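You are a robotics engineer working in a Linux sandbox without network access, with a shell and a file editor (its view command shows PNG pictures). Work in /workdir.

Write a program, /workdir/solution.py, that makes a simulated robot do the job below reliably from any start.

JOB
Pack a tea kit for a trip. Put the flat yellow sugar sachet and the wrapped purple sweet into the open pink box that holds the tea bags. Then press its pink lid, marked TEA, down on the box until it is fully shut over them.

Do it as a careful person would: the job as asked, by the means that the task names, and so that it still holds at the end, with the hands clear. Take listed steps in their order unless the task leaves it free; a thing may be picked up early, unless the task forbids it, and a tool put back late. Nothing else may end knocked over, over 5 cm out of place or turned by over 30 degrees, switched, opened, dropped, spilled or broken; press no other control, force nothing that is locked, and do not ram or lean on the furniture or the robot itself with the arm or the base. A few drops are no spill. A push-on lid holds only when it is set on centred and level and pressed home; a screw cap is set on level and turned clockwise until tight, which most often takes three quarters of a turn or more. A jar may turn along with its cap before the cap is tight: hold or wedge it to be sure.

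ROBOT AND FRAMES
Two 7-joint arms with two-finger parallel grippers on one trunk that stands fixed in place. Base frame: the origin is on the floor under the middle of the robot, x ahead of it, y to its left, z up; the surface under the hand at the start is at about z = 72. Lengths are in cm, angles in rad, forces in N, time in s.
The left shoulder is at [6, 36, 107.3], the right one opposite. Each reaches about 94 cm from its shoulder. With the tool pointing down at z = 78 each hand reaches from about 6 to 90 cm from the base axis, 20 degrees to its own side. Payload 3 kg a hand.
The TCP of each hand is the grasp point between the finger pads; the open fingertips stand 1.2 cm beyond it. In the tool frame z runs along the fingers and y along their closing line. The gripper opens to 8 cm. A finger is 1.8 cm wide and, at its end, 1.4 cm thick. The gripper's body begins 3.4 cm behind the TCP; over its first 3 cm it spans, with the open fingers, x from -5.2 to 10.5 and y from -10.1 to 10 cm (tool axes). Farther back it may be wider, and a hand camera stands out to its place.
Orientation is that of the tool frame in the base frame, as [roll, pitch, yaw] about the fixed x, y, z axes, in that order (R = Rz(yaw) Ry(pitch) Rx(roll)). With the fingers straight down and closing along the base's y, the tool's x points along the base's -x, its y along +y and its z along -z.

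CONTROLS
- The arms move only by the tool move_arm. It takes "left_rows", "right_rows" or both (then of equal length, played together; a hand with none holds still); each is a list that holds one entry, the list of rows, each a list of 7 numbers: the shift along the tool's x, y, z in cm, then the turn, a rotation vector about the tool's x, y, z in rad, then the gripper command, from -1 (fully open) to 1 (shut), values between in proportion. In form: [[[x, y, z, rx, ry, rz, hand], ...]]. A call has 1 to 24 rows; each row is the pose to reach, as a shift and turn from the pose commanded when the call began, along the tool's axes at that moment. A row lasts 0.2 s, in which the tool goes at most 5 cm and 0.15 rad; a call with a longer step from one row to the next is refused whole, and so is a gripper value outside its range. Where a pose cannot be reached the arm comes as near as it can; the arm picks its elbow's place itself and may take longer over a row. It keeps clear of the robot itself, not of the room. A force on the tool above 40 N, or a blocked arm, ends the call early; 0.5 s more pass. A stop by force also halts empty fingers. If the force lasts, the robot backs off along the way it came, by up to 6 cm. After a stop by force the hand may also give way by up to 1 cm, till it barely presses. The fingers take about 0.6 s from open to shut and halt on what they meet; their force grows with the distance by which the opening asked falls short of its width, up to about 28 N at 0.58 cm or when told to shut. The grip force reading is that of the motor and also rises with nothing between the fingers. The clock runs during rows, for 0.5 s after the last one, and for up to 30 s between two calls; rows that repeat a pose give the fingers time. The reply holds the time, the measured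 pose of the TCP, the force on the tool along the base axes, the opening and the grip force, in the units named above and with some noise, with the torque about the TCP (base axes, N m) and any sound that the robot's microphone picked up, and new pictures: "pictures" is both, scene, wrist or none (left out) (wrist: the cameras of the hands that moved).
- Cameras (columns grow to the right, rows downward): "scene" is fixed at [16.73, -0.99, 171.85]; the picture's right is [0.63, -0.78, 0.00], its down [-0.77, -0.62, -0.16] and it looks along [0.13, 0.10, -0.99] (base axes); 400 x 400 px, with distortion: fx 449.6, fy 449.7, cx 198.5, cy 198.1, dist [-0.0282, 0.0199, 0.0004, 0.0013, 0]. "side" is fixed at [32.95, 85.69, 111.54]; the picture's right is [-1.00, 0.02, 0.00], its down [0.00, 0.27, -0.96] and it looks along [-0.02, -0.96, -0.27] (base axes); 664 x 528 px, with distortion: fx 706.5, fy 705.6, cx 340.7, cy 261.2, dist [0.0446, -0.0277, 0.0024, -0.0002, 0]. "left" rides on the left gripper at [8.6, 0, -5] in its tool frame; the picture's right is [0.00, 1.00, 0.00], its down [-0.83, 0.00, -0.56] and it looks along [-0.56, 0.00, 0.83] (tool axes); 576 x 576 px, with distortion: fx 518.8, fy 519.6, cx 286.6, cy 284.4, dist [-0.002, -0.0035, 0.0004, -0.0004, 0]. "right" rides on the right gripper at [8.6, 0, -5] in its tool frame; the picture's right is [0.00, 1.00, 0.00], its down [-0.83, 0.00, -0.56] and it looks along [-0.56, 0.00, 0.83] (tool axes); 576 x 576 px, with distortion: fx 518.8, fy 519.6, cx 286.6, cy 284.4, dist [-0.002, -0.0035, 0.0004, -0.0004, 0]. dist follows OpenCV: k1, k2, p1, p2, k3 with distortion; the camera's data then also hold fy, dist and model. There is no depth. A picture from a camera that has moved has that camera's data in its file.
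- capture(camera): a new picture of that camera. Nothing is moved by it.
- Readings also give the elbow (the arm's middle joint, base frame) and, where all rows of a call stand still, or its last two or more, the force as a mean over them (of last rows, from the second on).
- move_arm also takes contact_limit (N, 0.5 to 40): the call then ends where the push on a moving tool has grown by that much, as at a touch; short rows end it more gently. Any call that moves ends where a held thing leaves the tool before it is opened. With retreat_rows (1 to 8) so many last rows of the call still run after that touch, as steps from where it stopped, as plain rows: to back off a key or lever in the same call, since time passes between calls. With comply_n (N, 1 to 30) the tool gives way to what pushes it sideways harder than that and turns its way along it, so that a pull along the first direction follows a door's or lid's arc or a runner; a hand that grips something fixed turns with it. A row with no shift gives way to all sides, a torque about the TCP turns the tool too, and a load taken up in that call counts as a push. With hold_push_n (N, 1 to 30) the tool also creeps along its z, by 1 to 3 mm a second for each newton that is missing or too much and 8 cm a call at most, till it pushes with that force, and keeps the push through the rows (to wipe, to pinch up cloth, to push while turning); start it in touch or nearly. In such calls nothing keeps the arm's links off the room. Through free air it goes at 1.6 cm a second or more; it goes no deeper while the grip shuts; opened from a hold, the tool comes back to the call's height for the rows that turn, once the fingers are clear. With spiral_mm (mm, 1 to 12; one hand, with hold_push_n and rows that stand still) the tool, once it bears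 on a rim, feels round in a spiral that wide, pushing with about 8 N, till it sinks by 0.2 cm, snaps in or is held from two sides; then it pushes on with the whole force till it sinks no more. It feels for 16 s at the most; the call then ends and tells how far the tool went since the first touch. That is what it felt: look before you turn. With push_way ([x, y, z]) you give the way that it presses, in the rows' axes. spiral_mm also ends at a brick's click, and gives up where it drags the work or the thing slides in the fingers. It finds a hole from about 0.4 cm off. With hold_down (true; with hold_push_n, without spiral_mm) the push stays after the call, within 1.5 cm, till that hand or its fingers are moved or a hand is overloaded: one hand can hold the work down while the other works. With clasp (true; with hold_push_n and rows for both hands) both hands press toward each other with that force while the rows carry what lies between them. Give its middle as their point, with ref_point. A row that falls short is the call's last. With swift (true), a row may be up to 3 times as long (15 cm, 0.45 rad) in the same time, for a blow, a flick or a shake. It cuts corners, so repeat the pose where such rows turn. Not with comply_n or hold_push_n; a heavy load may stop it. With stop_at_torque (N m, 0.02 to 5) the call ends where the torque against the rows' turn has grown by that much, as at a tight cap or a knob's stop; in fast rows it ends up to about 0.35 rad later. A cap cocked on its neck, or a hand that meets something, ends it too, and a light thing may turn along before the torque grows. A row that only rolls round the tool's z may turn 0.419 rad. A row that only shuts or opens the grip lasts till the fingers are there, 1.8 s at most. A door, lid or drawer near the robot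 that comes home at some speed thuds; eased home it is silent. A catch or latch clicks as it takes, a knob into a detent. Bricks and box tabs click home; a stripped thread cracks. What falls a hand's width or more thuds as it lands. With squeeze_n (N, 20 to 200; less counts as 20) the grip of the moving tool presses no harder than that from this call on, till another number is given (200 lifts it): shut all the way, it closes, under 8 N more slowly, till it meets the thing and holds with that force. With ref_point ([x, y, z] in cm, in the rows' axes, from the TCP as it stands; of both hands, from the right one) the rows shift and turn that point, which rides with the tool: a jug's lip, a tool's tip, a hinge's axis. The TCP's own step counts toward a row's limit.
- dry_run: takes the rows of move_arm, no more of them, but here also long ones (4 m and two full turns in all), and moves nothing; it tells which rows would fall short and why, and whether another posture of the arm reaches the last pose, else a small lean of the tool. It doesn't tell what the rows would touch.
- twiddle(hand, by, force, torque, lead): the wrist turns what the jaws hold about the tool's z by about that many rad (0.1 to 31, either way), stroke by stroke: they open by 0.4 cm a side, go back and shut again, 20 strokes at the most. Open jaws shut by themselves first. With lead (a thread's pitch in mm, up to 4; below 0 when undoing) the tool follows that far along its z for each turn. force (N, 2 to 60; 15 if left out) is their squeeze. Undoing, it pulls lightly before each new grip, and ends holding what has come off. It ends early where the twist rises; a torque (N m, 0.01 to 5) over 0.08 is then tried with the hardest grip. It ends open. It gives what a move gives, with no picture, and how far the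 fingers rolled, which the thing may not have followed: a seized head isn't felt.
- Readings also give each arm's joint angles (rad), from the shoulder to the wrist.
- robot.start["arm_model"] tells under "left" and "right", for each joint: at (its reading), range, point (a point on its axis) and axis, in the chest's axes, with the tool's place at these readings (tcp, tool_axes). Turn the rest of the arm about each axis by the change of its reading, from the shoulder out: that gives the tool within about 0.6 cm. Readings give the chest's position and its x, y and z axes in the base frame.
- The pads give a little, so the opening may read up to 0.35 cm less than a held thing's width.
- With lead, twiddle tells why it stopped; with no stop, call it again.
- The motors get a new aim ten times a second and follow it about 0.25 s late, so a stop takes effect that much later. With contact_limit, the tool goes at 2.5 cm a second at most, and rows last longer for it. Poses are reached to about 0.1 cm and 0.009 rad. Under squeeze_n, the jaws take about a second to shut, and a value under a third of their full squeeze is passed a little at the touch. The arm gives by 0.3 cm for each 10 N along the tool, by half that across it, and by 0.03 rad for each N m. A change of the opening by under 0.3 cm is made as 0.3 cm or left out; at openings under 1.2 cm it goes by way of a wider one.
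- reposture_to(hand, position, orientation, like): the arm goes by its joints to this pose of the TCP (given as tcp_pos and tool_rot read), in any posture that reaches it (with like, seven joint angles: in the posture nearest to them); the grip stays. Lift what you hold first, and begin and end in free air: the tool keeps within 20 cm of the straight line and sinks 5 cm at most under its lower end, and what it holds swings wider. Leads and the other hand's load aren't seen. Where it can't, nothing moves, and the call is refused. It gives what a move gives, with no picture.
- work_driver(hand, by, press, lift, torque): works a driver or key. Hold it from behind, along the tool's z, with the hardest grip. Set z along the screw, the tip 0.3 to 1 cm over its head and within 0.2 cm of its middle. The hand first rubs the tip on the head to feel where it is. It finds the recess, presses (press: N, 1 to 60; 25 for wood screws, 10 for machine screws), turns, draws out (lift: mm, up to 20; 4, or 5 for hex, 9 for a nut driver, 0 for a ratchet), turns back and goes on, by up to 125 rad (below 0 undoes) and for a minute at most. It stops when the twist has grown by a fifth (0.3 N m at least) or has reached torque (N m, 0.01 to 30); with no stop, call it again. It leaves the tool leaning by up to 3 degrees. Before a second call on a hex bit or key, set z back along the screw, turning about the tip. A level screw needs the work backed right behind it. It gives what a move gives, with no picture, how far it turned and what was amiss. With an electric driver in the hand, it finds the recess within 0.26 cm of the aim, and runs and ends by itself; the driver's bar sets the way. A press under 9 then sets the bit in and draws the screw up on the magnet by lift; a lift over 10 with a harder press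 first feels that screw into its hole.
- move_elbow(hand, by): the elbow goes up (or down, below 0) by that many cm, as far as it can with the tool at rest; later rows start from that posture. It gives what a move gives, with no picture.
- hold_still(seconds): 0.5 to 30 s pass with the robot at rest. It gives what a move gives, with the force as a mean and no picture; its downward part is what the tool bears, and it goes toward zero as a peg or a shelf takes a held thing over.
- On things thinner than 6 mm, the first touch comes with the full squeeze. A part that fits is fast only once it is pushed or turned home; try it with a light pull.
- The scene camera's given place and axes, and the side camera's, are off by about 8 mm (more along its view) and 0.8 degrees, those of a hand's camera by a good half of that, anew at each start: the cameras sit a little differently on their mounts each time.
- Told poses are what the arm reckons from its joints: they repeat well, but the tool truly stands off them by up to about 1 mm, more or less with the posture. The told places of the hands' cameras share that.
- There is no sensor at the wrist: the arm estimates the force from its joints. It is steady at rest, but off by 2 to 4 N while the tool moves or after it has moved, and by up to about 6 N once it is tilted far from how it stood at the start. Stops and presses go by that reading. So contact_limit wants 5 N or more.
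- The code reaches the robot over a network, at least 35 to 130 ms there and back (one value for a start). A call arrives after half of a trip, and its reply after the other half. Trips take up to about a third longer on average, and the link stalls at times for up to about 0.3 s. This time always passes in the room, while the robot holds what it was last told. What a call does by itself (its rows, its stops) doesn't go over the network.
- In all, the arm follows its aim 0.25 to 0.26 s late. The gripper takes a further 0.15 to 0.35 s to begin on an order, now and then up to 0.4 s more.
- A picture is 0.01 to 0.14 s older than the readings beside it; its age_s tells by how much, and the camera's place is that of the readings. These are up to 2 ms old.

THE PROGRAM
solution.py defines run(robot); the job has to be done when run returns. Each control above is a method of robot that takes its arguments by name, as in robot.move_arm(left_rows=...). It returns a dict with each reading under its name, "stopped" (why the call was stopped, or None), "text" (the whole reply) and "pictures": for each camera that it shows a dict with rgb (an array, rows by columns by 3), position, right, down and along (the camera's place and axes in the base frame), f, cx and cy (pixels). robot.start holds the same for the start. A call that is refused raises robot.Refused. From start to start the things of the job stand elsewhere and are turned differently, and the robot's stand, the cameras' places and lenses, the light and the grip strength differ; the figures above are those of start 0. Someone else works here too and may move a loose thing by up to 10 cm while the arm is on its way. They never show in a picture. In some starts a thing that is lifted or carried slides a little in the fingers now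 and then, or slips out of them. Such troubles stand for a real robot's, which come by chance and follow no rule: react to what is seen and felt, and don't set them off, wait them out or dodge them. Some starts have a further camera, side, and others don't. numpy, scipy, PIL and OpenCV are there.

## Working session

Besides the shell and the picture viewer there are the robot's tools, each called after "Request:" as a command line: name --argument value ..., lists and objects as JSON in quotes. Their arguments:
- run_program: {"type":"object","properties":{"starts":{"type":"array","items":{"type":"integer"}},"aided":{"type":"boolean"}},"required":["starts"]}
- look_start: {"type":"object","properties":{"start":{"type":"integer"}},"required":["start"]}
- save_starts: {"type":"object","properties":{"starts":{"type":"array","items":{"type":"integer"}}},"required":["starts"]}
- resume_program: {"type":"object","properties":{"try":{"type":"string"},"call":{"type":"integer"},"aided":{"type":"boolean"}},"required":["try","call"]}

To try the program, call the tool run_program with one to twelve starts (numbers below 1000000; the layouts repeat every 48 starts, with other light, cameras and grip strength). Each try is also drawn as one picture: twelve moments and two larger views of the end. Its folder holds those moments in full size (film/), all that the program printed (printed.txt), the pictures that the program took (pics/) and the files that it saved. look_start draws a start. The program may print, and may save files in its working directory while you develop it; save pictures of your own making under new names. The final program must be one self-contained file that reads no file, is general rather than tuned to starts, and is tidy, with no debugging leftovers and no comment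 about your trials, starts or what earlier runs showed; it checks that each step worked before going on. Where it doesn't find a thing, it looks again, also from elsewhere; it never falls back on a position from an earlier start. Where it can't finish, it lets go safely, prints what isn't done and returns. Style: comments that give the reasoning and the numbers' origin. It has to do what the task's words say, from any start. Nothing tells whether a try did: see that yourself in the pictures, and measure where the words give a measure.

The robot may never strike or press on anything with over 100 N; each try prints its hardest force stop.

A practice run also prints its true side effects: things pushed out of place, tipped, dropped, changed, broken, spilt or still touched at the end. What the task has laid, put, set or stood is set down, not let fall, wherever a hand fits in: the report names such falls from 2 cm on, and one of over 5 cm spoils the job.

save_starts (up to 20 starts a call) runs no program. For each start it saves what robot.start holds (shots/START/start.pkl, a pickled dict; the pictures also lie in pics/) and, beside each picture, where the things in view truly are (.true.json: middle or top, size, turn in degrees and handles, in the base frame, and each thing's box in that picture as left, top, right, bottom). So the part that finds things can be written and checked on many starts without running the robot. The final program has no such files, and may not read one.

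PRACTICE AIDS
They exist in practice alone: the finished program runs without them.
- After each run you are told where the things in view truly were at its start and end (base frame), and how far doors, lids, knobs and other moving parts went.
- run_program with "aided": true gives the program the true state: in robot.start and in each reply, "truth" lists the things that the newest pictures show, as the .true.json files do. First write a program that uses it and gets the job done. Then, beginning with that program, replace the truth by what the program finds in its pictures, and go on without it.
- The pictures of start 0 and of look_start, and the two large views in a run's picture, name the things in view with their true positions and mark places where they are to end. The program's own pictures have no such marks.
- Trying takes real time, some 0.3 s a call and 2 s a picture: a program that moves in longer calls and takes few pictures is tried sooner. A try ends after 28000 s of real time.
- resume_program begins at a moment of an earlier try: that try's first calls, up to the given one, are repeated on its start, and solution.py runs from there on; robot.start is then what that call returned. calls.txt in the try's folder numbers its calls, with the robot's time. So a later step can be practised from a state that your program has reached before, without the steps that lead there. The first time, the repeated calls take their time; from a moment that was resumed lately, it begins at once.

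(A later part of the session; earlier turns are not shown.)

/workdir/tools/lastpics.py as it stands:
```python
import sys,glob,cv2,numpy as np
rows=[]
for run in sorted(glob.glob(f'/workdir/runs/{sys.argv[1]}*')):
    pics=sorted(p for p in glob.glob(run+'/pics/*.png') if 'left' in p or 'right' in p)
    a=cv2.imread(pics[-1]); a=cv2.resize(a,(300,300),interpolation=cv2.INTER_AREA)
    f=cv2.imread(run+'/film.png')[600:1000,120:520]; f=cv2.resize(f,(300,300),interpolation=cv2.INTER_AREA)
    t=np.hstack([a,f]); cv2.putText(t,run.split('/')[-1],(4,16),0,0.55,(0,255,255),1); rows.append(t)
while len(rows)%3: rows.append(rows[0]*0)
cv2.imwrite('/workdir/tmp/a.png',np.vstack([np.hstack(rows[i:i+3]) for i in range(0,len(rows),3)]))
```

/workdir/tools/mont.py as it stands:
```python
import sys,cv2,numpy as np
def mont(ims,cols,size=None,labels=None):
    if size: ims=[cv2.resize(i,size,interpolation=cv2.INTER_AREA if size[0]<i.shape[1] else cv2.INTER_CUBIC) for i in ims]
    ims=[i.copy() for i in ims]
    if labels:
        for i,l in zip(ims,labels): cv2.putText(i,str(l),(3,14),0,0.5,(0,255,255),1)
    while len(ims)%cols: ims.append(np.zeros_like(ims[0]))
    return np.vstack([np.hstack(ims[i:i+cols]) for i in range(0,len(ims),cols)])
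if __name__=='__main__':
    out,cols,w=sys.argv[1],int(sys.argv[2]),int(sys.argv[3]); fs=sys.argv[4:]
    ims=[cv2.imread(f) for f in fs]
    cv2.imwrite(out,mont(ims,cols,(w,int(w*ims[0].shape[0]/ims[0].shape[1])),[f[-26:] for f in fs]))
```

View /workdir/tmp/b.png

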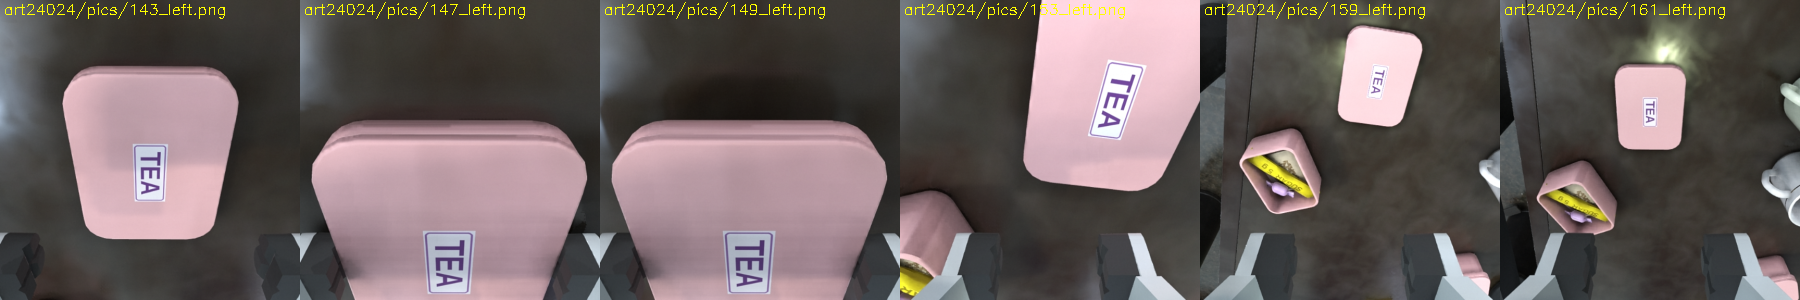

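Request:
run_program --starts '[31031,32032,33033,34034,35035,36036,37037,38038,39039,40040,41041,42042]'

```text
start 31031: the program ran to its end; ended at 233 s after 137 calls; force stops 0; side effects: none; picture: runs/063_start31031/film.png
truly, at the start (base frame, cm): yellow sugar sachet middle [45.0, -15.0, 72.3]; pink tea box top [35.0, 5.4, 72.3], turned -146.0 degrees; wrapped sweet middle [29.8, -20.2, 72.5], turned 147.0 degrees; pink tea box middle [35.0, 5.4, 74.3], turned -146.0 degrees; pink sugar box lid middle [66.5, -10.0, 76.5], turned 28.0 degrees; water bottle middle [75.0, -36.0, 82.6], turned -90.0 degrees; pink sugar box middle [66.5, -10.0, 74.3], turned 28.0 degrees; gold-banded cup middle [59.2, 22.8, 75.5], turned 165.0 degrees; sponge middle [62.0, -33.0, 73.6]; pink tea box lid middle [44.0, 24.0, 72.5], turned -90.0 degrees; gold-banded cup middle [61.6, 12.6, 75.5], turned 175.0 degrees; kettle base contact middle [86.5, -13.0, 74.6], slid to -0.0 (shut 0.0, open 0.4); black kettle base middle [86.5, -13.0, 73.2], turned -90.0 degrees; black napkin holder middle [77.5, 6.5, 75.7], turned -140.0 degrees; black kettle base cord middle [87.4, -34.6, 72.9]; small paper scrap middle [75.4, 37.7, 72.1], its own corners [[74.9, 38.8, 72.1], [74.9, 36.6, 72.1], [75.9, 36.6, 72.1], [75.9, 38.8, 72.0]], 100% lying open
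truly, at the end (base frame, cm): yellow sugar sachet middle [35.1, 5.2, 75.1]; pink tea box top [35.2, 5.2, 72.3], turned -146.0 degrees; wrapped sweet middle [33.1, 5.2, 75.3], turned 93.0 degrees; pink tea box middle [35.2, 5.2, 74.3], turned -146.0 degrees; teaspoon middle [65.0, -51.0, 72.7], turned 3.0 degrees; teaspoon middle [64.0, -46.0, 72.7], turned -1.0 degrees; sponge middle [62.0, -33.0, 73.6]
truly, parts that move: kettle base contact slides from 0 (shut) to 4 (open) mm: -0 at the start, -0 to -0 on the way, -0 at the end
Done: the sachet and the sweet are in the tea box and its lid is shut.

start 32032: the program ran to its end; ended at 257 s after 145 calls; force stops 0; side effects: none; picture: runs/063_start32032/film.png
truly, at the start (base frame, cm): yellow sugar sachet middle [55.0, -15.0, 72.3]; pink tea box top [43.0, 12.5, 72.3], turned -25.0 degrees; wrapped sweet middle [56.3, 10.3, 72.5], turned -152.0 degrees; pink tea box middle [43.0, 12.5, 74.3], turned -25.0 degrees; pink sugar box lid middle [76.5, -10.0, 76.5], turned 28.0 degrees; pink tea box lid middle [54.0, 24.0, 72.5], turned -90.0 degrees; pink sugar box middle [76.5, -10.0, 74.3], turned 28.0 degrees; gold-banded cup middle [69.2, 22.8, 75.5], turned 165.0 degrees; sponge middle [72.0, -33.0, 73.6]; tea bag middle [43.0, 12.5, 74.4]; water bottle middle [85.0, -36.0, 82.6], turned -90.0 degrees; gold-banded cup middle [71.6, 12.6, 75.5], turned 175.0 degrees
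truly, at the end (base frame, cm): yellow sugar sachet middle [43.1, 12.4, 75.1]; pink tea box top [43.0, 12.5, 72.3], turned -25.0 degrees; wrapped sweet middle [44.0, 10.8, 75.4], turned -144.0 degrees; pink tea box middle [43.0, 12.5, 74.3], turned -25.0 degrees
truly, parts that move: kettle base contact slides from 0 (shut) to 4 (open) mm: -0 at the start, -0 to -0 on the way, -0 at the end
Done: the sachet and the sweet are in the tea box and its lid is shut.

start 33033: the program ran to its end; ended at 248 s after 143 calls; force stops 0; side effects: none; picture: runs/063_start33033/film.png
truly, at the start (base frame, cm): yellow sugar sachet middle [45.0, -10.0, 72.3]; pink tea box top [37.2, 3.6, 72.3], turned 175.0 degrees; wrapped sweet middle [40.7, 20.5, 72.5], turned -79.0 degrees; pink tea box middle [37.2, 3.6, 74.3], turned 175.0 degrees; lid middle [75.0, -31.0, 93.0], turned -90.0 degrees; water bottle middle [75.0, -31.0, 82.6], turned -90.0 degrees; gold-banded cup middle [59.2, 27.9, 75.5], turned 165.0 degrees; pink sugar box lid middle [66.5, -5.0, 76.5], turned 28.0 degrees; pink tea box lid middle [44.0, 29.0, 72.5], turned -90.0 degrees; sponge middle [62.0, -28.0, 73.6]; pink sugar box middle [66.5, -5.0, 74.3], turned 28.0 degrees; gold-banded cup middle [61.6, 17.6, 75.5], turned 175.0 degrees; kettle base contact middle [86.5, -8.0, 74.6], slid to -0.0 (shut 0.0, open 0.4); black kettle base middle [86.5, -8.0, 73.2], turned -90.0 degrees; teaspoon middle [64.0, -41.0, 72.7], turned -1.0 degrees; black kettle base cord middle [87.4, -29.6, 72.9]
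truly, at the end (base frame, cm): yellow sugar sachet middle [37.1, 3.6, 75.0]; pink tea box top [37.1, 3.6, 72.3], turned 175.0 degrees; wrapped sweet middle [35.5, 4.8, 75.4], turned -128.0 degrees; pink tea box middle [37.1, 3.6, 74.3], turned 175.0 degrees; teaspoon middle [65.0, -46.0, 72.7], turned 3.0 degrees; teaspoon middle [64.0, -41.0, 72.7], turned -1.0 degrees
truly, parts that move: kettle base contact slides from 0 (shut) to 4 (open) mm: -0 at the start, -0 to -0 on the way, -0 at the end
Done: the sachet and the sweet are in the tea box and its lid is shut.

start 34034: the program ran to its end; ended at 248 s after 142 calls; force stops 0; side effects: none; picture: runs/063_start34034/film.png
truly, at the start (base frame, cm): yellow sugar sachet middle [40.0, -10.0, 72.3]; pink tea box top [41.4, 9.0, 72.3], turned -66.0 degrees; wrapped sweet middle [35.4, -21.9, 72.5], turned -34.0 degrees; pink tea box middle [41.4, 9.0, 74.3], turned -66.0 degrees; lid middle [70.0, -31.0, 93.0], turned -90.0 degrees; gold-banded cup middle [54.2, 27.8, 75.5], turned 165.0 degrees; pink tea box lid middle [39.0, 29.0, 72.5], turned -90.0 degrees; gold-banded cup middle [56.6, 17.6, 75.5], turned 175.0 degrees; tea bag middle [41.4, 9.0, 74.4]; tea bag middle [41.4, 9.0, 73.6]; pink sugar box lid middle [61.5, -5.0, 76.5], turned 28.0 degrees; tea bag middle [41.4, 9.0, 72.8]; water bottle middle [70.0, -31.0, 82.6], turned -90.0 degrees; sponge middle [57.0, -28.0, 73.6]; pink sugar box middle [61.5, -5.0, 74.3], turned 28.0 degrees; small paper scrap middle [70.4, 42.7, 72.1], its own corners [[69.9, 43.8, 72.1], [69.9, 41.6, 72.1], [70.9, 41.6, 72.1], [70.9, 43.8, 72.0]], 100% lying open
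truly, at the end (base frame, cm): yellow sugar sachet middle [41.1, 8.8, 75.1]; pink tea box top [41.1, 8.9, 72.3], turned -65.0 degrees; wrapped sweet middle [40.8, 6.9, 75.3], turned -5.0 degrees; pink tea box middle [41.1, 8.9, 74.3], turned -65.0 degrees; teaspoon middle [60.0, -46.0, 72.7], turned 3.0 degrees; teaspoon middle [59.0, -41.0, 72.7], turned -1.0 degrees; gold-banded cup middle [54.2, 27.8, 75.5], turned 165.0 degrees
truly, parts that move: kettle base contact slides from 0 (shut) to 4 (open) mm: -0 at the start, -0 to -0 on the way, -0 at the end
Done: the sachet and the sweet are in the tea box and its lid is shut.

start 35035: the program ran to its end; ended at 276 s after 159 calls; force stops 0; side effects: none; picture: runs/063_start35035/film.png
truly, at the start (base frame, cm): yellow sugar sachet middle [35.0, -10.0, 72.3]; pink tea box top [22.8, -1.6, 72.3], turned 98.0 degrees; wrapped sweet middle [32.4, 5.4, 72.5], turned -91.0 degrees; pink tea box middle [22.8, -1.6, 74.3], turned 98.0 degrees; water bottle middle [65.0, -31.0, 82.6], turned -90.0 degrees; gold-banded cup middle [49.2, 27.8, 75.5], turned 165.0 degrees; pink sugar box lid middle [56.5, -5.0, 76.5], turned 28.0 degrees; gold-banded cup middle [51.6, 17.6, 75.5], turned 175.0 degrees; kettle base contact middle [76.5, -8.0, 74.6], slid to -0.0 (shut 0.0, open 0.4); pink tea box lid middle [34.0, 29.0, 72.5], turned -90.0 degrees; pink sugar box middle [56.5, -5.0, 74.3], turned 28.0 degrees; black kettle base middle [76.5, -8.0, 73.2], turned -90.0 degrees; sponge middle [52.0, -28.0, 73.6]; black kettle base plug middle [82.3, -38.0, 80.5], turned -90.0 degrees; black kettle base cord middle [77.4, -29.6, 72.9]; small paper scrap middle [65.4, 42.7, 72.1],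 its own corners [[64.9, 43.8, 72.1], [64.9, 41.6, 72.1], [65.9, 41.6, 72.1], [65.9, 43.8, 72.0]], 100% lying open
truly, at the end (base frame, cm): yellow sugar sachet middle [22.8, -1.7, 75.0]; pink tea box top [22.8, -1.6, 72.3], turned 98.0 degrees; wrapped sweet middle [22.0, -3.4, 75.4], turned 157.0 degrees; pink tea box middle [22.8, -1.6, 74.3], turned 98.0 degrees; teaspoon middle [55.0, -46.0, 72.7], turned 3.0 degrees; gold-banded cup middle [49.2, 27.8, 75.5], turned 165.0 degrees; water bottle middle [65.0, -31.0, 82.6], turned -90.0 degrees; sponge middle [52.0, -28.0, 73.6]
truly, parts that move: kettle base contact slides from 0 (shut) to 4 (open) mm: -0 at the start, -0 to -0 on the way, -0 at the end
Done: the sachet and the sweet are in the tea box and its lid is shut.

start 36036: the program ran to its end; ended at 374 s after 206 calls; force stops 0; side effects: none; picture: runs/063_start36036/film.png
truly, at the start (base frame, cm): yellow sugar sachet middle [40.0, -15.0, 72.3]; pink tea box top [46.8, 0.3, 72.3], turned 170.0 degrees; wrapped sweet middle [43.0, 9.1, 72.5], turned -76.0 degrees; pink tea box middle [46.8, 0.3, 74.3], turned 170.0 degrees; lid middle [70.0, -36.0, 93.0], turned -90.0 degrees; pink sugar box lid middle [61.5, -10.0, 76.5], turned 28.0 degrees; gold-banded cup middle [54.2, 22.8, 75.5], turned 165.0 degrees; sponge middle [57.0, -33.0, 73.6]; water bottle middle [70.0, -36.0, 82.6], turned -90.0 degrees; pink sugar box middle [61.5, -10.0, 74.3], turned 28.0 degrees; gold-banded cup middle [56.6, 12.6, 75.5], turned 175.0 degrees; tea bag middle [46.8, 0.3, 74.4]; small paper scrap middle [70.4, 37.7, 72.1], its own corners [[69.9, 38.8, 72.1], [69.9, 36.6, 72.1], [70.9, 36.6, 72.1], [70.9, 38.8, 72.0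]], 100% lying open; tea bag middle [46.8, 0.3, 73.6]; tea bag middle [46.8, 0.3, 72.8]; black napkin holder middle [72.5, 6.5, 75.7], turned -140.0 degrees
truly, at the end (base frame, cm): yellow sugar sachet middle [46.8, 0.3, 75.1]; pink tea box top [46.8, 0.3, 72.3], turned 170.0 degrees; wrapped sweet middle [48.3, -1.1, 75.4], turned -130.0 degrees; pink tea box middle [46.8, 0.3, 74.3], turned 170.0 degrees; teaspoon middle [60.0, -51.0, 72.7], turned 3.0 degrees; teaspoon middle [59.0, -46.0, 72.7], turned -1.0 degrees; lid middle [70.0, -36.0, 93.0], turned -90.0 degrees; sponge middle [57.0, -33.0, 73.6]; water bottle middle [70.0, -36.0, 82.6], turned -90.0 degrees
truly, parts that move: kettle base contact slides from 0 (shut) to 4 (open) mm: -0 at the start, -0 to -0 on the way, -0 at the end
Setback: the right arm was stopped: stopped in row 7 (right hand): the held thing left the tool; the commanded pose is now the measured one.
Setback: the lid has to be laid down and taken anew.
Done: the sachet and the sweet are in the tea box and its lid is shut.

start 37037: the program ran to its end; ended at 241 s after 139 calls; force stops 0; side effects: none; picture: runs/063_start37037/film.png
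truly, at the start (base frame, cm): yellow sugar sachet middle [45.0, -10.0, 72.3]; pink tea box top [51.0, 6.0, 72.3], turned -68.0 degrees; wrapped sweet middle [44.8, -18.2, 72.5], turned 167.0 degrees; pink tea box middle [51.0, 6.0, 74.3], turned -68.0 degrees; lid middle [75.0, -31.0, 93.0], turned -90.0 degrees; gold-banded cup middle [59.2, 27.8, 75.5], turned 165.0 degrees; pink tea box lid middle [44.0, 29.0, 72.5], turned -90.0 degrees; gold-banded cup middle [61.6, 17.6, 75.5], turned 175.0 degrees; sponge middle [62.0, -28.0, 73.6]; tea bag middle [51.0, 6.0, 74.4]; water bottle middle [75.0, -31.0, 82.6], turned -90.0 degrees; tea bag middle [51.0, 6.0, 73.6]; pink sugar box lid middle [66.5, -5.0, 76.5], turned 28.0 degrees; teaspoon middle [64.0, -41.0, 72.7], turned -1.0 degrees; pink sugar box middle [66.5, -5.0, 74.3], turned 28.0 degrees; teaspoon middle [65.0, -46.0, 72.7], turned 3.0 degrees
truly, at the end (base frame, cm): yellow sugar sachet middle [50.9, 6.0, 75.0]; pink tea box top [51.0, 6.0, 72.3], turned -68.0 degrees; wrapped sweet middle [50.7, 3.7, 75.3], turned 174.0 degrees; pink tea box middle [51.0, 6.0, 74.3], turned -68.0 degrees; teaspoon middle [65.0, -46.0, 72.7], turned 3.0 degrees
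truly, parts that move: kettle base contact slides from 0 (shut) to 4 (open) mm: -0 at the start, -0 to -0 on the way, -0 at the end
Done: the sachet and the sweet are in the tea box and its lid is shut.

start 38038: the program ran to its end; ended at 244 s after 147 calls; force stops 0; side effects: none; picture: runs/063_start38038/film.png
truly, at the start (base frame, cm): yellow sugar sachet middle [40.0, -15.0, 72.3]; pink tea box top [31.8, 9.2, 72.3], turned 30.0 degrees; wrapped sweet middle [30.0, 0.2, 72.5], turned -64.0 degrees; pink tea box middle [31.8, 9.2, 74.3], turned 30.0 degrees; gold-banded cup middle [54.2, 22.9, 75.5], turned 165.0 degrees; pink sugar box lid middle [61.5, -10.0, 76.5], turned 28.0 degrees; small paper scrap middle [70.4, 37.7, 72.1], its own corners [[69.9, 38.8, 72.1], [69.9, 36.6, 72.1], [70.9, 36.6, 72.1], [70.9, 38.8, 72.0]], 100% lying open; pink sugar box middle [61.5, -10.0, 74.3], turned 28.0 degrees; pink tea box lid middle [39.0, 24.0, 72.5], turned -90.0 degrees; sponge middle [57.0, -33.0, 73.6]; water bottle middle [70.0, -36.0, 82.6], turned -90.0 degrees; gold-banded cup middle [56.6, 12.6, 75.5], turned 175.0 degrees; kettle base contact middle [81.5, -13.0, 74.6], slid to -0.0 (shut 0.0, open 0.4)
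truly, at the end (base frame, cm): yellow sugar sachet middle [31.9, 8.9, 75.1]; pink tea box top [32.0, 8.9, 72.3], turned 30.0 degrees; wrapped sweet middle [29.7, 8.9, 75.2], turned -84.0 degrees; pink tea box middle [32.0, 8.9, 74.3], turned 30.0 degrees; teaspoon middle [60.0, -51.0, 72.7], turned 3.0 degrees; teaspoon middle [59.0, -46.0, 72.7], turned -1.0 degrees; sponge middle [57.0, -33.0, 73.6]
truly, parts that move: kettle base contact slides from 0 (shut) to 4 (open) mm: -0 at the start, -0 to -0 on the way, -0 at the end
Done: the sachet and the sweet are in the tea box and its lid is shut.

start 39039: the program ran to its end; ended at 317 s after 180 calls; force stops 0; side effects: none; picture: runs/063_start39039/film.png
truly, at the start (base frame, cm): yellow sugar sachet middle [55.0, -15.0, 72.3]; pink tea box top [43.1, 24.6, 72.3], turned -42.0 degrees; wrapped sweet middle [47.1, -23.1, 72.5], turned -51.0 degrees; pink tea box middle [43.1, 24.6, 74.3], turned -42.0 degrees; tea bag middle [43.1, 24.6, 74.4]; tea bag middle [43.1, 24.6, 73.6]; tea bag middle [43.1, 24.6, 72.8]; pink tea box lid middle [54.0, 24.0, 72.5], turned -90.0 degrees; pink sugar box lid middle [76.5, -10.0, 76.5], turned 28.0 degrees; pink sugar box middle [76.5, -10.0, 74.3], turned 28.0 degrees; gold-banded cup middle [69.2, 22.9, 75.5], turned 165.0 degrees; gold-banded cup middle [71.6, 12.6, 75.5], turned 175.0 degrees; sponge middle [72.0, -33.0, 73.6]
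truly, at the end (base frame, cm): yellow sugar sachet middle [43.2, 24.7, 75.1]; pink tea box top [43.1, 24.7, 72.3], turned -42.0 degrees; wrapped sweet middle [43.8, 22.4, 75.3], turned 24.0 degrees; pink tea box middle [43.1, 24.7, 74.3], turned -42.0 degrees; pink tea box lid middle [43.1, 24.7, 76.5], turned -42.0 degrees; tea bag middle [43.1, 24.6, 74.3]
truly, parts that move: kettle base contact slides from 0 (shut) to 4 (open) mm: -0 at the start, -0 to -0 on the way, -0 at the end
Setback: the lid has to be laid down and taken anew.
Done: the sachet and the sweet are in the tea box and its lid is shut.

start 40040: the program ran to its end; ended at 377 s after 201 calls; force stops 0; side effects: none; picture: runs/063_start40040/film.png
truly, at the start (base frame, cm): yellow sugar sachet middle [40.0, -20.0, 72.3]; pink tea box top [28.2, 19.8, 72.3], turned 142.0 degrees; wrapped sweet middle [53.3, -18.6, 72.5], turned 99.0 degrees; pink tea box middle [28.2, 19.8, 74.3], turned 142.0 degrees; pink sugar box lid middle [61.5, -15.0, 76.5], turned 28.0 degrees; pink sugar box middle [61.5, -15.0, 74.3], turned 28.0 degrees; pink tea box lid middle [39.0, 19.0, 72.5], turned -90.0 degrees; gold-banded cup middle [54.2, 17.8, 75.5], turned 165.0 degrees; tea bag middle [28.2, 19.8, 74.4]; gold-banded cup middle [56.6, 7.6, 75.5], turned 175.0 degrees; sponge middle [57.0, -38.0, 73.6]; black napkin holder middle [72.5, 1.5, 75.7], turned -140.0 degrees; water bottle middle [70.0, -41.0, 82.6], turned -90.0 degrees; kettle base contact middle [81.5, -18.0, 74.6], slid to -0.0 (shut 0.0, open 0.4); small paper scrap middle [70.4, 32.7, 72.1], its own corners [[69.9, 33.8, 72.1], [69.9, 31.6, 72.1], [70.9, 31.6, 72.1], [70.9, 33.8, 72.0]], 100% lying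 open; black kettle base middle [81.5, -18.0, 73.2], turned -90.0 degrees
truly, at the end (base frame, cm): yellow sugar sachet middle [28.3, 19.8, 75.0]; pink tea box top [28.3, 19.8, 72.3], turned 142.0 degrees; wrapped sweet middle [29.1, 17.8, 75.3], turned 19.0 degrees; pink tea box middle [28.3, 19.8, 74.3], turned 142.0 degrees; teaspoon middle [60.0, -56.0, 72.7], turned 3.0 degrees; teaspoon middle [59.0, -51.0, 72.7], turned -1.0 degrees; sponge middle [57.0, -38.0, 73.6]; water bottle middle [70.0, -41.0, 82.6], turned -90.0 degrees; clear zip bag middle [68.1, 75.5, 72.9]; paper napkin middle [67.7, 75.3, 72.5], its own corners [[63.2, 80.7, 72.4], [64.9, 69.0, 72.5], [72.2, 70.0, 72.5], [70.6, 81.7, 72.5]], 100% lying open
truly, parts that move: kettle base contact slides from 0 (shut) to 4 (open) mm: -0 at the start, -0 to -0 on the way, -0 at the end
Setback: the sweet has to be laid down and taken anew.
Setback: the lid has to be laid down and taken anew.
Done: the sachet and the sweet are in the tea box and its lid is shut.

start 41041: the program ran to its end; ended at 338 s after 179 calls; force stops 0; side effects: none; picture: runs/063_start41041/film.png
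truly, at the start (base frame, cm): yellow sugar sachet middle [35.0, -10.0, 72.3]; pink tea box top [33.6, 14.6, 72.3], turned -49.0 degrees; wrapped sweet middle [26.5, -18.7, 72.5], turned 171.0 degrees; pink tea box middle [33.6, 14.6, 74.3], turned -49.0 degrees; lid middle [65.0, -31.0, 93.0], turned -90.0 degrees; pink sugar box lid middle [56.5, -5.0, 76.5], turned 28.0 degrees; pink sugar box middle [56.5, -5.0, 74.3], turned 28.0 degrees; water bottle middle [65.0, -31.0, 82.6], turned -90.0 degrees; gold-banded cup middle [49.2, 27.8, 75.5], turned 165.0 degrees; small paper scrap middle [65.4, 42.7, 72.1], its own corners [[64.9, 43.8, 72.1], [64.9, 41.6, 72.1], [65.9, 41.6, 72.1], [65.9, 43.8, 72.0]], 100% lying open; sponge middle [52.0, -28.0, 73.6]; kettle base contact middle [76.5, -8.0, 74.6], slid to -0.0 (shut 0.0, open 0.4); black kettle base middle [76.5, -8.0, 73.2], turned -90.0 degrees; pink tea box lid middle [34.0, 29.0, 72.5], turned -90.0 degrees; gold-banded cup middle [51.6, 17.6, 75.5], turned 175.0 degrees; black napkin holder middle [67.5, 11.5, 75.7], turned -140.0 degrees
truly, at the end (base frame, cm): yellow sugar sachet middle [33.9, 14.8, 75.1]; pink tea box top [33.9, 14.8, 72.3], turned -49.0 degrees; wrapped sweet middle [34.1, 12.8, 75.3], turned -169.0 degrees; pink tea box middle [33.9, 14.8, 74.3], turned -49.0 degrees; teaspoon middle [55.0, -46.0, 72.7], turned 3.0 degrees; teaspoon middle [54.0, -41.0, 72.7], turned -1.0 degrees; lid middle [65.0, -31.0, 93.0], turned -90.0 degrees; gold-banded cup middle [49.2, 27.8, 75.5], turned 165.0 degrees; water bottle middle [65.0, -31.0, 82.6], turned -90.0 degrees; sponge middle [52.0, -28.0, 73.6]; clear zip bag middle [63.1, 85.5, 72.9]; paper napkin middle [62.7, 85.3,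 72.5], its own corners [[58.2, 90.7, 72.4], [59.9, 79.0, 72.5], [67.2, 80.0, 72.5], [65.6, 91.7, 72.5]], 100% lying open
truly, parts that move: kettle base contact slides from 0 (shut) to 4 (open) mm: -0 at the start, -0 to -0 on the way, -0 at the end
Setback: the lid in view belongs to another box.
Done: the sachet and the sweet are in the tea box and its lid is shut.

start 42042: the program ran to its end; ended at 437 s after 240 calls; force stops 0; side effects: none; picture: runs/063_start42042/film.png
truly, at the start (base frame, cm): yellow sugar sachet middle [40.0, -10.0, 72.3]; pink tea box top [26.3, 23.2, 72.3], turned 17.0 degrees; wrapped sweet middle [42.6, -15.9, 72.5], turned 46.0 degrees; pink tea box middle [26.3, 23.2, 74.3], turned 17.0 degrees; pink sugar box lid middle [61.5, -5.0, 76.5], turned 28.0 degrees; pink sugar box middle [61.5, -5.0, 74.3], turned 28.0 degrees; gold-banded cup middle [56.6, 17.6, 75.5], turned 175.0 degrees; black napkin holder middle [72.5, 11.5, 75.7], turned -140.0 degrees; kettle base contact middle [81.5, -8.0, 74.6], slid to -0.0 (shut 0.0, open 0.4); black kettle base middle [81.5, -8.0, 73.2], turned -90.0 degrees; gold-banded cup middle [54.2, 27.9, 75.5], turned 165.0 degrees; pink tea box lid middle [39.0, 29.0, 72.5], turned -90.0 degrees; water bottle middle [70.0, -31.0, 82.6], turned -90.0 degrees; tea bag middle [26.3, 23.2, 74.4]
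truly, at the end (base frame, cm): yellow sugar sachet middle [26.2, 23.2, 75.1]; pink tea box top [26.3, 23.2, 72.3], turned 17.0 degrees; wrapped sweet middle [24.5, 23.9, 75.4], turned 78.0 degrees; pink tea box middle [26.3, 23.2, 74.3], turned 17.0 degrees; teaspoon middle [60.0, -46.0, 72.7], turned 3.0 degrees; teaspoon middle [59.0, -41.0, 72.7], turned -1.0 degrees; gold-banded cup middle [54.2, 27.9, 75.5], turned 165.0 degrees
truly, parts that move: kettle base contact slides from 0 (shut) to 4 (open) mm: -0 at the start, -0 to -0 on the way, -0 at the end
Setback: the right arm was stopped: stopped in row 4 (right hand): the held thing left the tool; the commanded pose is now the measured one.
Setback: the lid has to be laid down and taken anew.
Setback: the lid has to be laid down and taken anew.
Setback: the right arm was stopped: stopped in row 2 (right hand): the held thing left the tool; the commanded pose is now the measured one.
Done: the sachet and the sweet are in the tea box and its lid is shut.
```

```bash
cd /workdir && python3 tools/lastpics.py 063 && for d in runs/063_*; do echo "$d: $(tail -11 $d/calls.txt | awk '{printf "%s ", $2}')"; done; for s in 42042 36036; do ls runs/063_start$s/pics | grep png | tr '\n' ' '; echo; done
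```

```text
runs/063_start31031: 212.4 217.9 218.6 222.8 223.7 224.9 226.1 226.8 227.6 229.4 232.6 
runs/063_start32032: 237.2 242.4 243.2 247.6 248.9 250.0 251.2 252.1 252.9 254.6 257.3 
runs/063_start33033: 227.8 232.4 233.2 237.9 238.9 239.9 241.1 241.9 242.7 244.5 248.3 
runs/063_start34034: 228.0 232.7 233.5 237.8 238.8 239.8 240.9 241.7 242.5 244.4 248.2 
runs/063_start35035: 256.3 261.5 262.2 265.2 266.4 267.4 268.6 269.4 270.2 271.8 276.4 
runs/063_start36036: 353.6 358.5 359.3 363.9 364.9 366.1 367.2 368.0 368.8 370.4 374.2 
runs/063_start37037: 220.5 225.6 226.3 231.1 232.2 233.4 234.6 235.3 236.1 237.8 240.8 
runs/063_start38038: 224.2 228.8 229.6 233.9 235.0 236.0 237.2 238.1 238.9 240.5 243.7 
runs/063_start39039: 296.9 302.1 302.9 307.3 308.3 309.5 310.7 311.5 312.3 314.2 316.9 
runs/063_start40040: 354.7 359.7 360.5 365.6 366.7 367.8 369.1 369.9 370.8 372.5 376.6 
runs/063_start41041: 316.4 321.0 321.8 326.5 327.5 328.7 330.0 330.8 331.6 333.5 337.7 
runs/063_start42042: 414.8 420.3 421.1 426.3 427.5 428.4 429.6 430.4 431.1 433.0 436.8 
000_left.png 000_right.png 000_scene.png 000_side.png 005_scene.png 007_right.png 010_right.png 013_right.png 016_right.png 018_right.png 021_right.png 023_right.png 027_right.png 030_right.png 033_right.png 035_right.png 039_right.png 041_right.png 052_right.png 054_right.png 058_right.png 061_right.png 064_right.png 071_right.png 073_right.png 076_right.png 078_right.png 081_right.png 083_right.png 086_right.png 088_right.png 092_right.png 094_right.png 099_right.png 101_right.png 105_right.png 107_right.png 111_right.png 117_right.png 120_right.png 122_right.png 124_right.png 127_right.png 129_right.png 132_right.png 134_right.png 137_right.png 139_right.png 143_right.png 146_right.png 152_right.png 155_right.png 157_right.png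 159_right.png 162_right.png 164_right.png 168_right.png 170_right.png 172_right.png 175_right.png 184_right.png 186_right.png 188_right.png 191_right.png 193_right.png 195_right.png 202_right.png 204_right.png 205_right.png 208_right.png 217_right.png 219_right.png 222_right.png 224_right.png 226_right.png 228_right.png 233_right.png 235_right.png 237_right.png 243_right.png 245_right.png 248_right.png 250_right.png 252_right.png 254_right.png 258_right.png 261_right.png 264_right.png 266_right.png 268_right.png 270_right.png 277_right.png 
000_left.png 000_right.png 000_scene.png 000_side.png 005_scene.png 007_left.png 010_left.png 012_left.png 016_left.png 018_left.png 021_left.png 023_left.png 027_left.png 030_left.png 033_left.png 035_left.png 039_left.png 041_left.png 052_left.png 054_left.png 058_left.png 060_left.png 064_left.png 071_left.png 073_left.png 076_left.png 078_left.png 081_left.png 083_left.png 086_left.png 088_left.png 091_left.png 093_left.png 098_left.png 100_left.png 104_left.png 106_left.png 109_left.png 115_left.png 118_left.png 120_left.png 123_left.png 128_right.png 130_right.png 133_right.png 135_right.png 137_right.png 139_right.png 143_right.png 145_right.png 148_right.png 150_right.png 152_right.png 155_right.png 159_right.png 161_right.png 165_right.png 171_right.png 173_right.png 176_right.png 178_right.png 181_right.png 184_right.png 188_right.png 190_right.png 191_right.png 194_right.png 203_right.png 206_right.png 208_right.png 210_right.png 214_right.png 216_right.png 220_right.png 222_right.png 225_right.png 228_right.png 230_right.png 232_right.png 234_right.png 241_right.png 
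```

View /workdir/tmp/a.png

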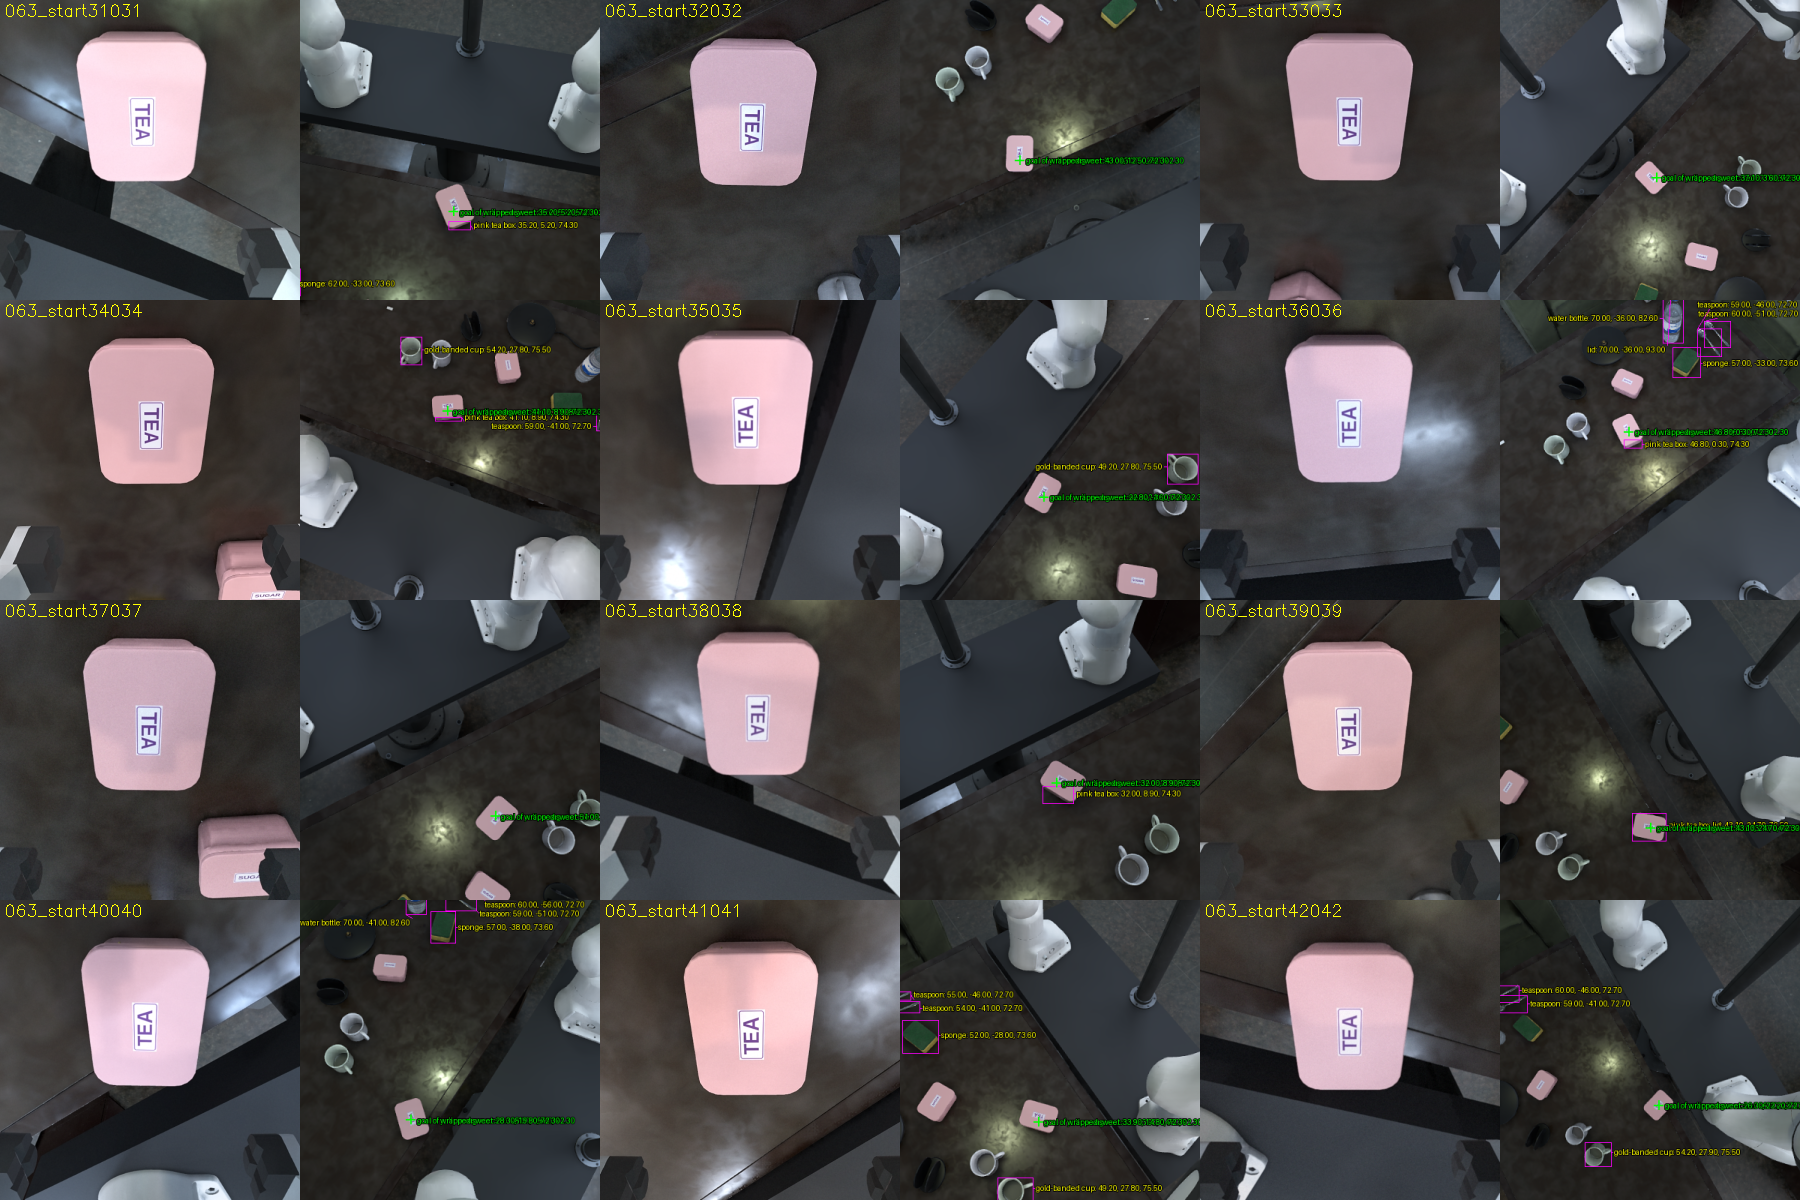

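```bash
cd /workdir && python3 tools/mont.py tmp/b.png 6 300 $(for n in 146 152 155 170 175 184 204 208 217 235 237 243; do echo runs/063_start42042/pics/${n}_right.png; done) $(for n in 161 165 171 173 190 203; do echo runs/063_start36036/pics/${n}_right.png; done)
```

```text
(no output)
```

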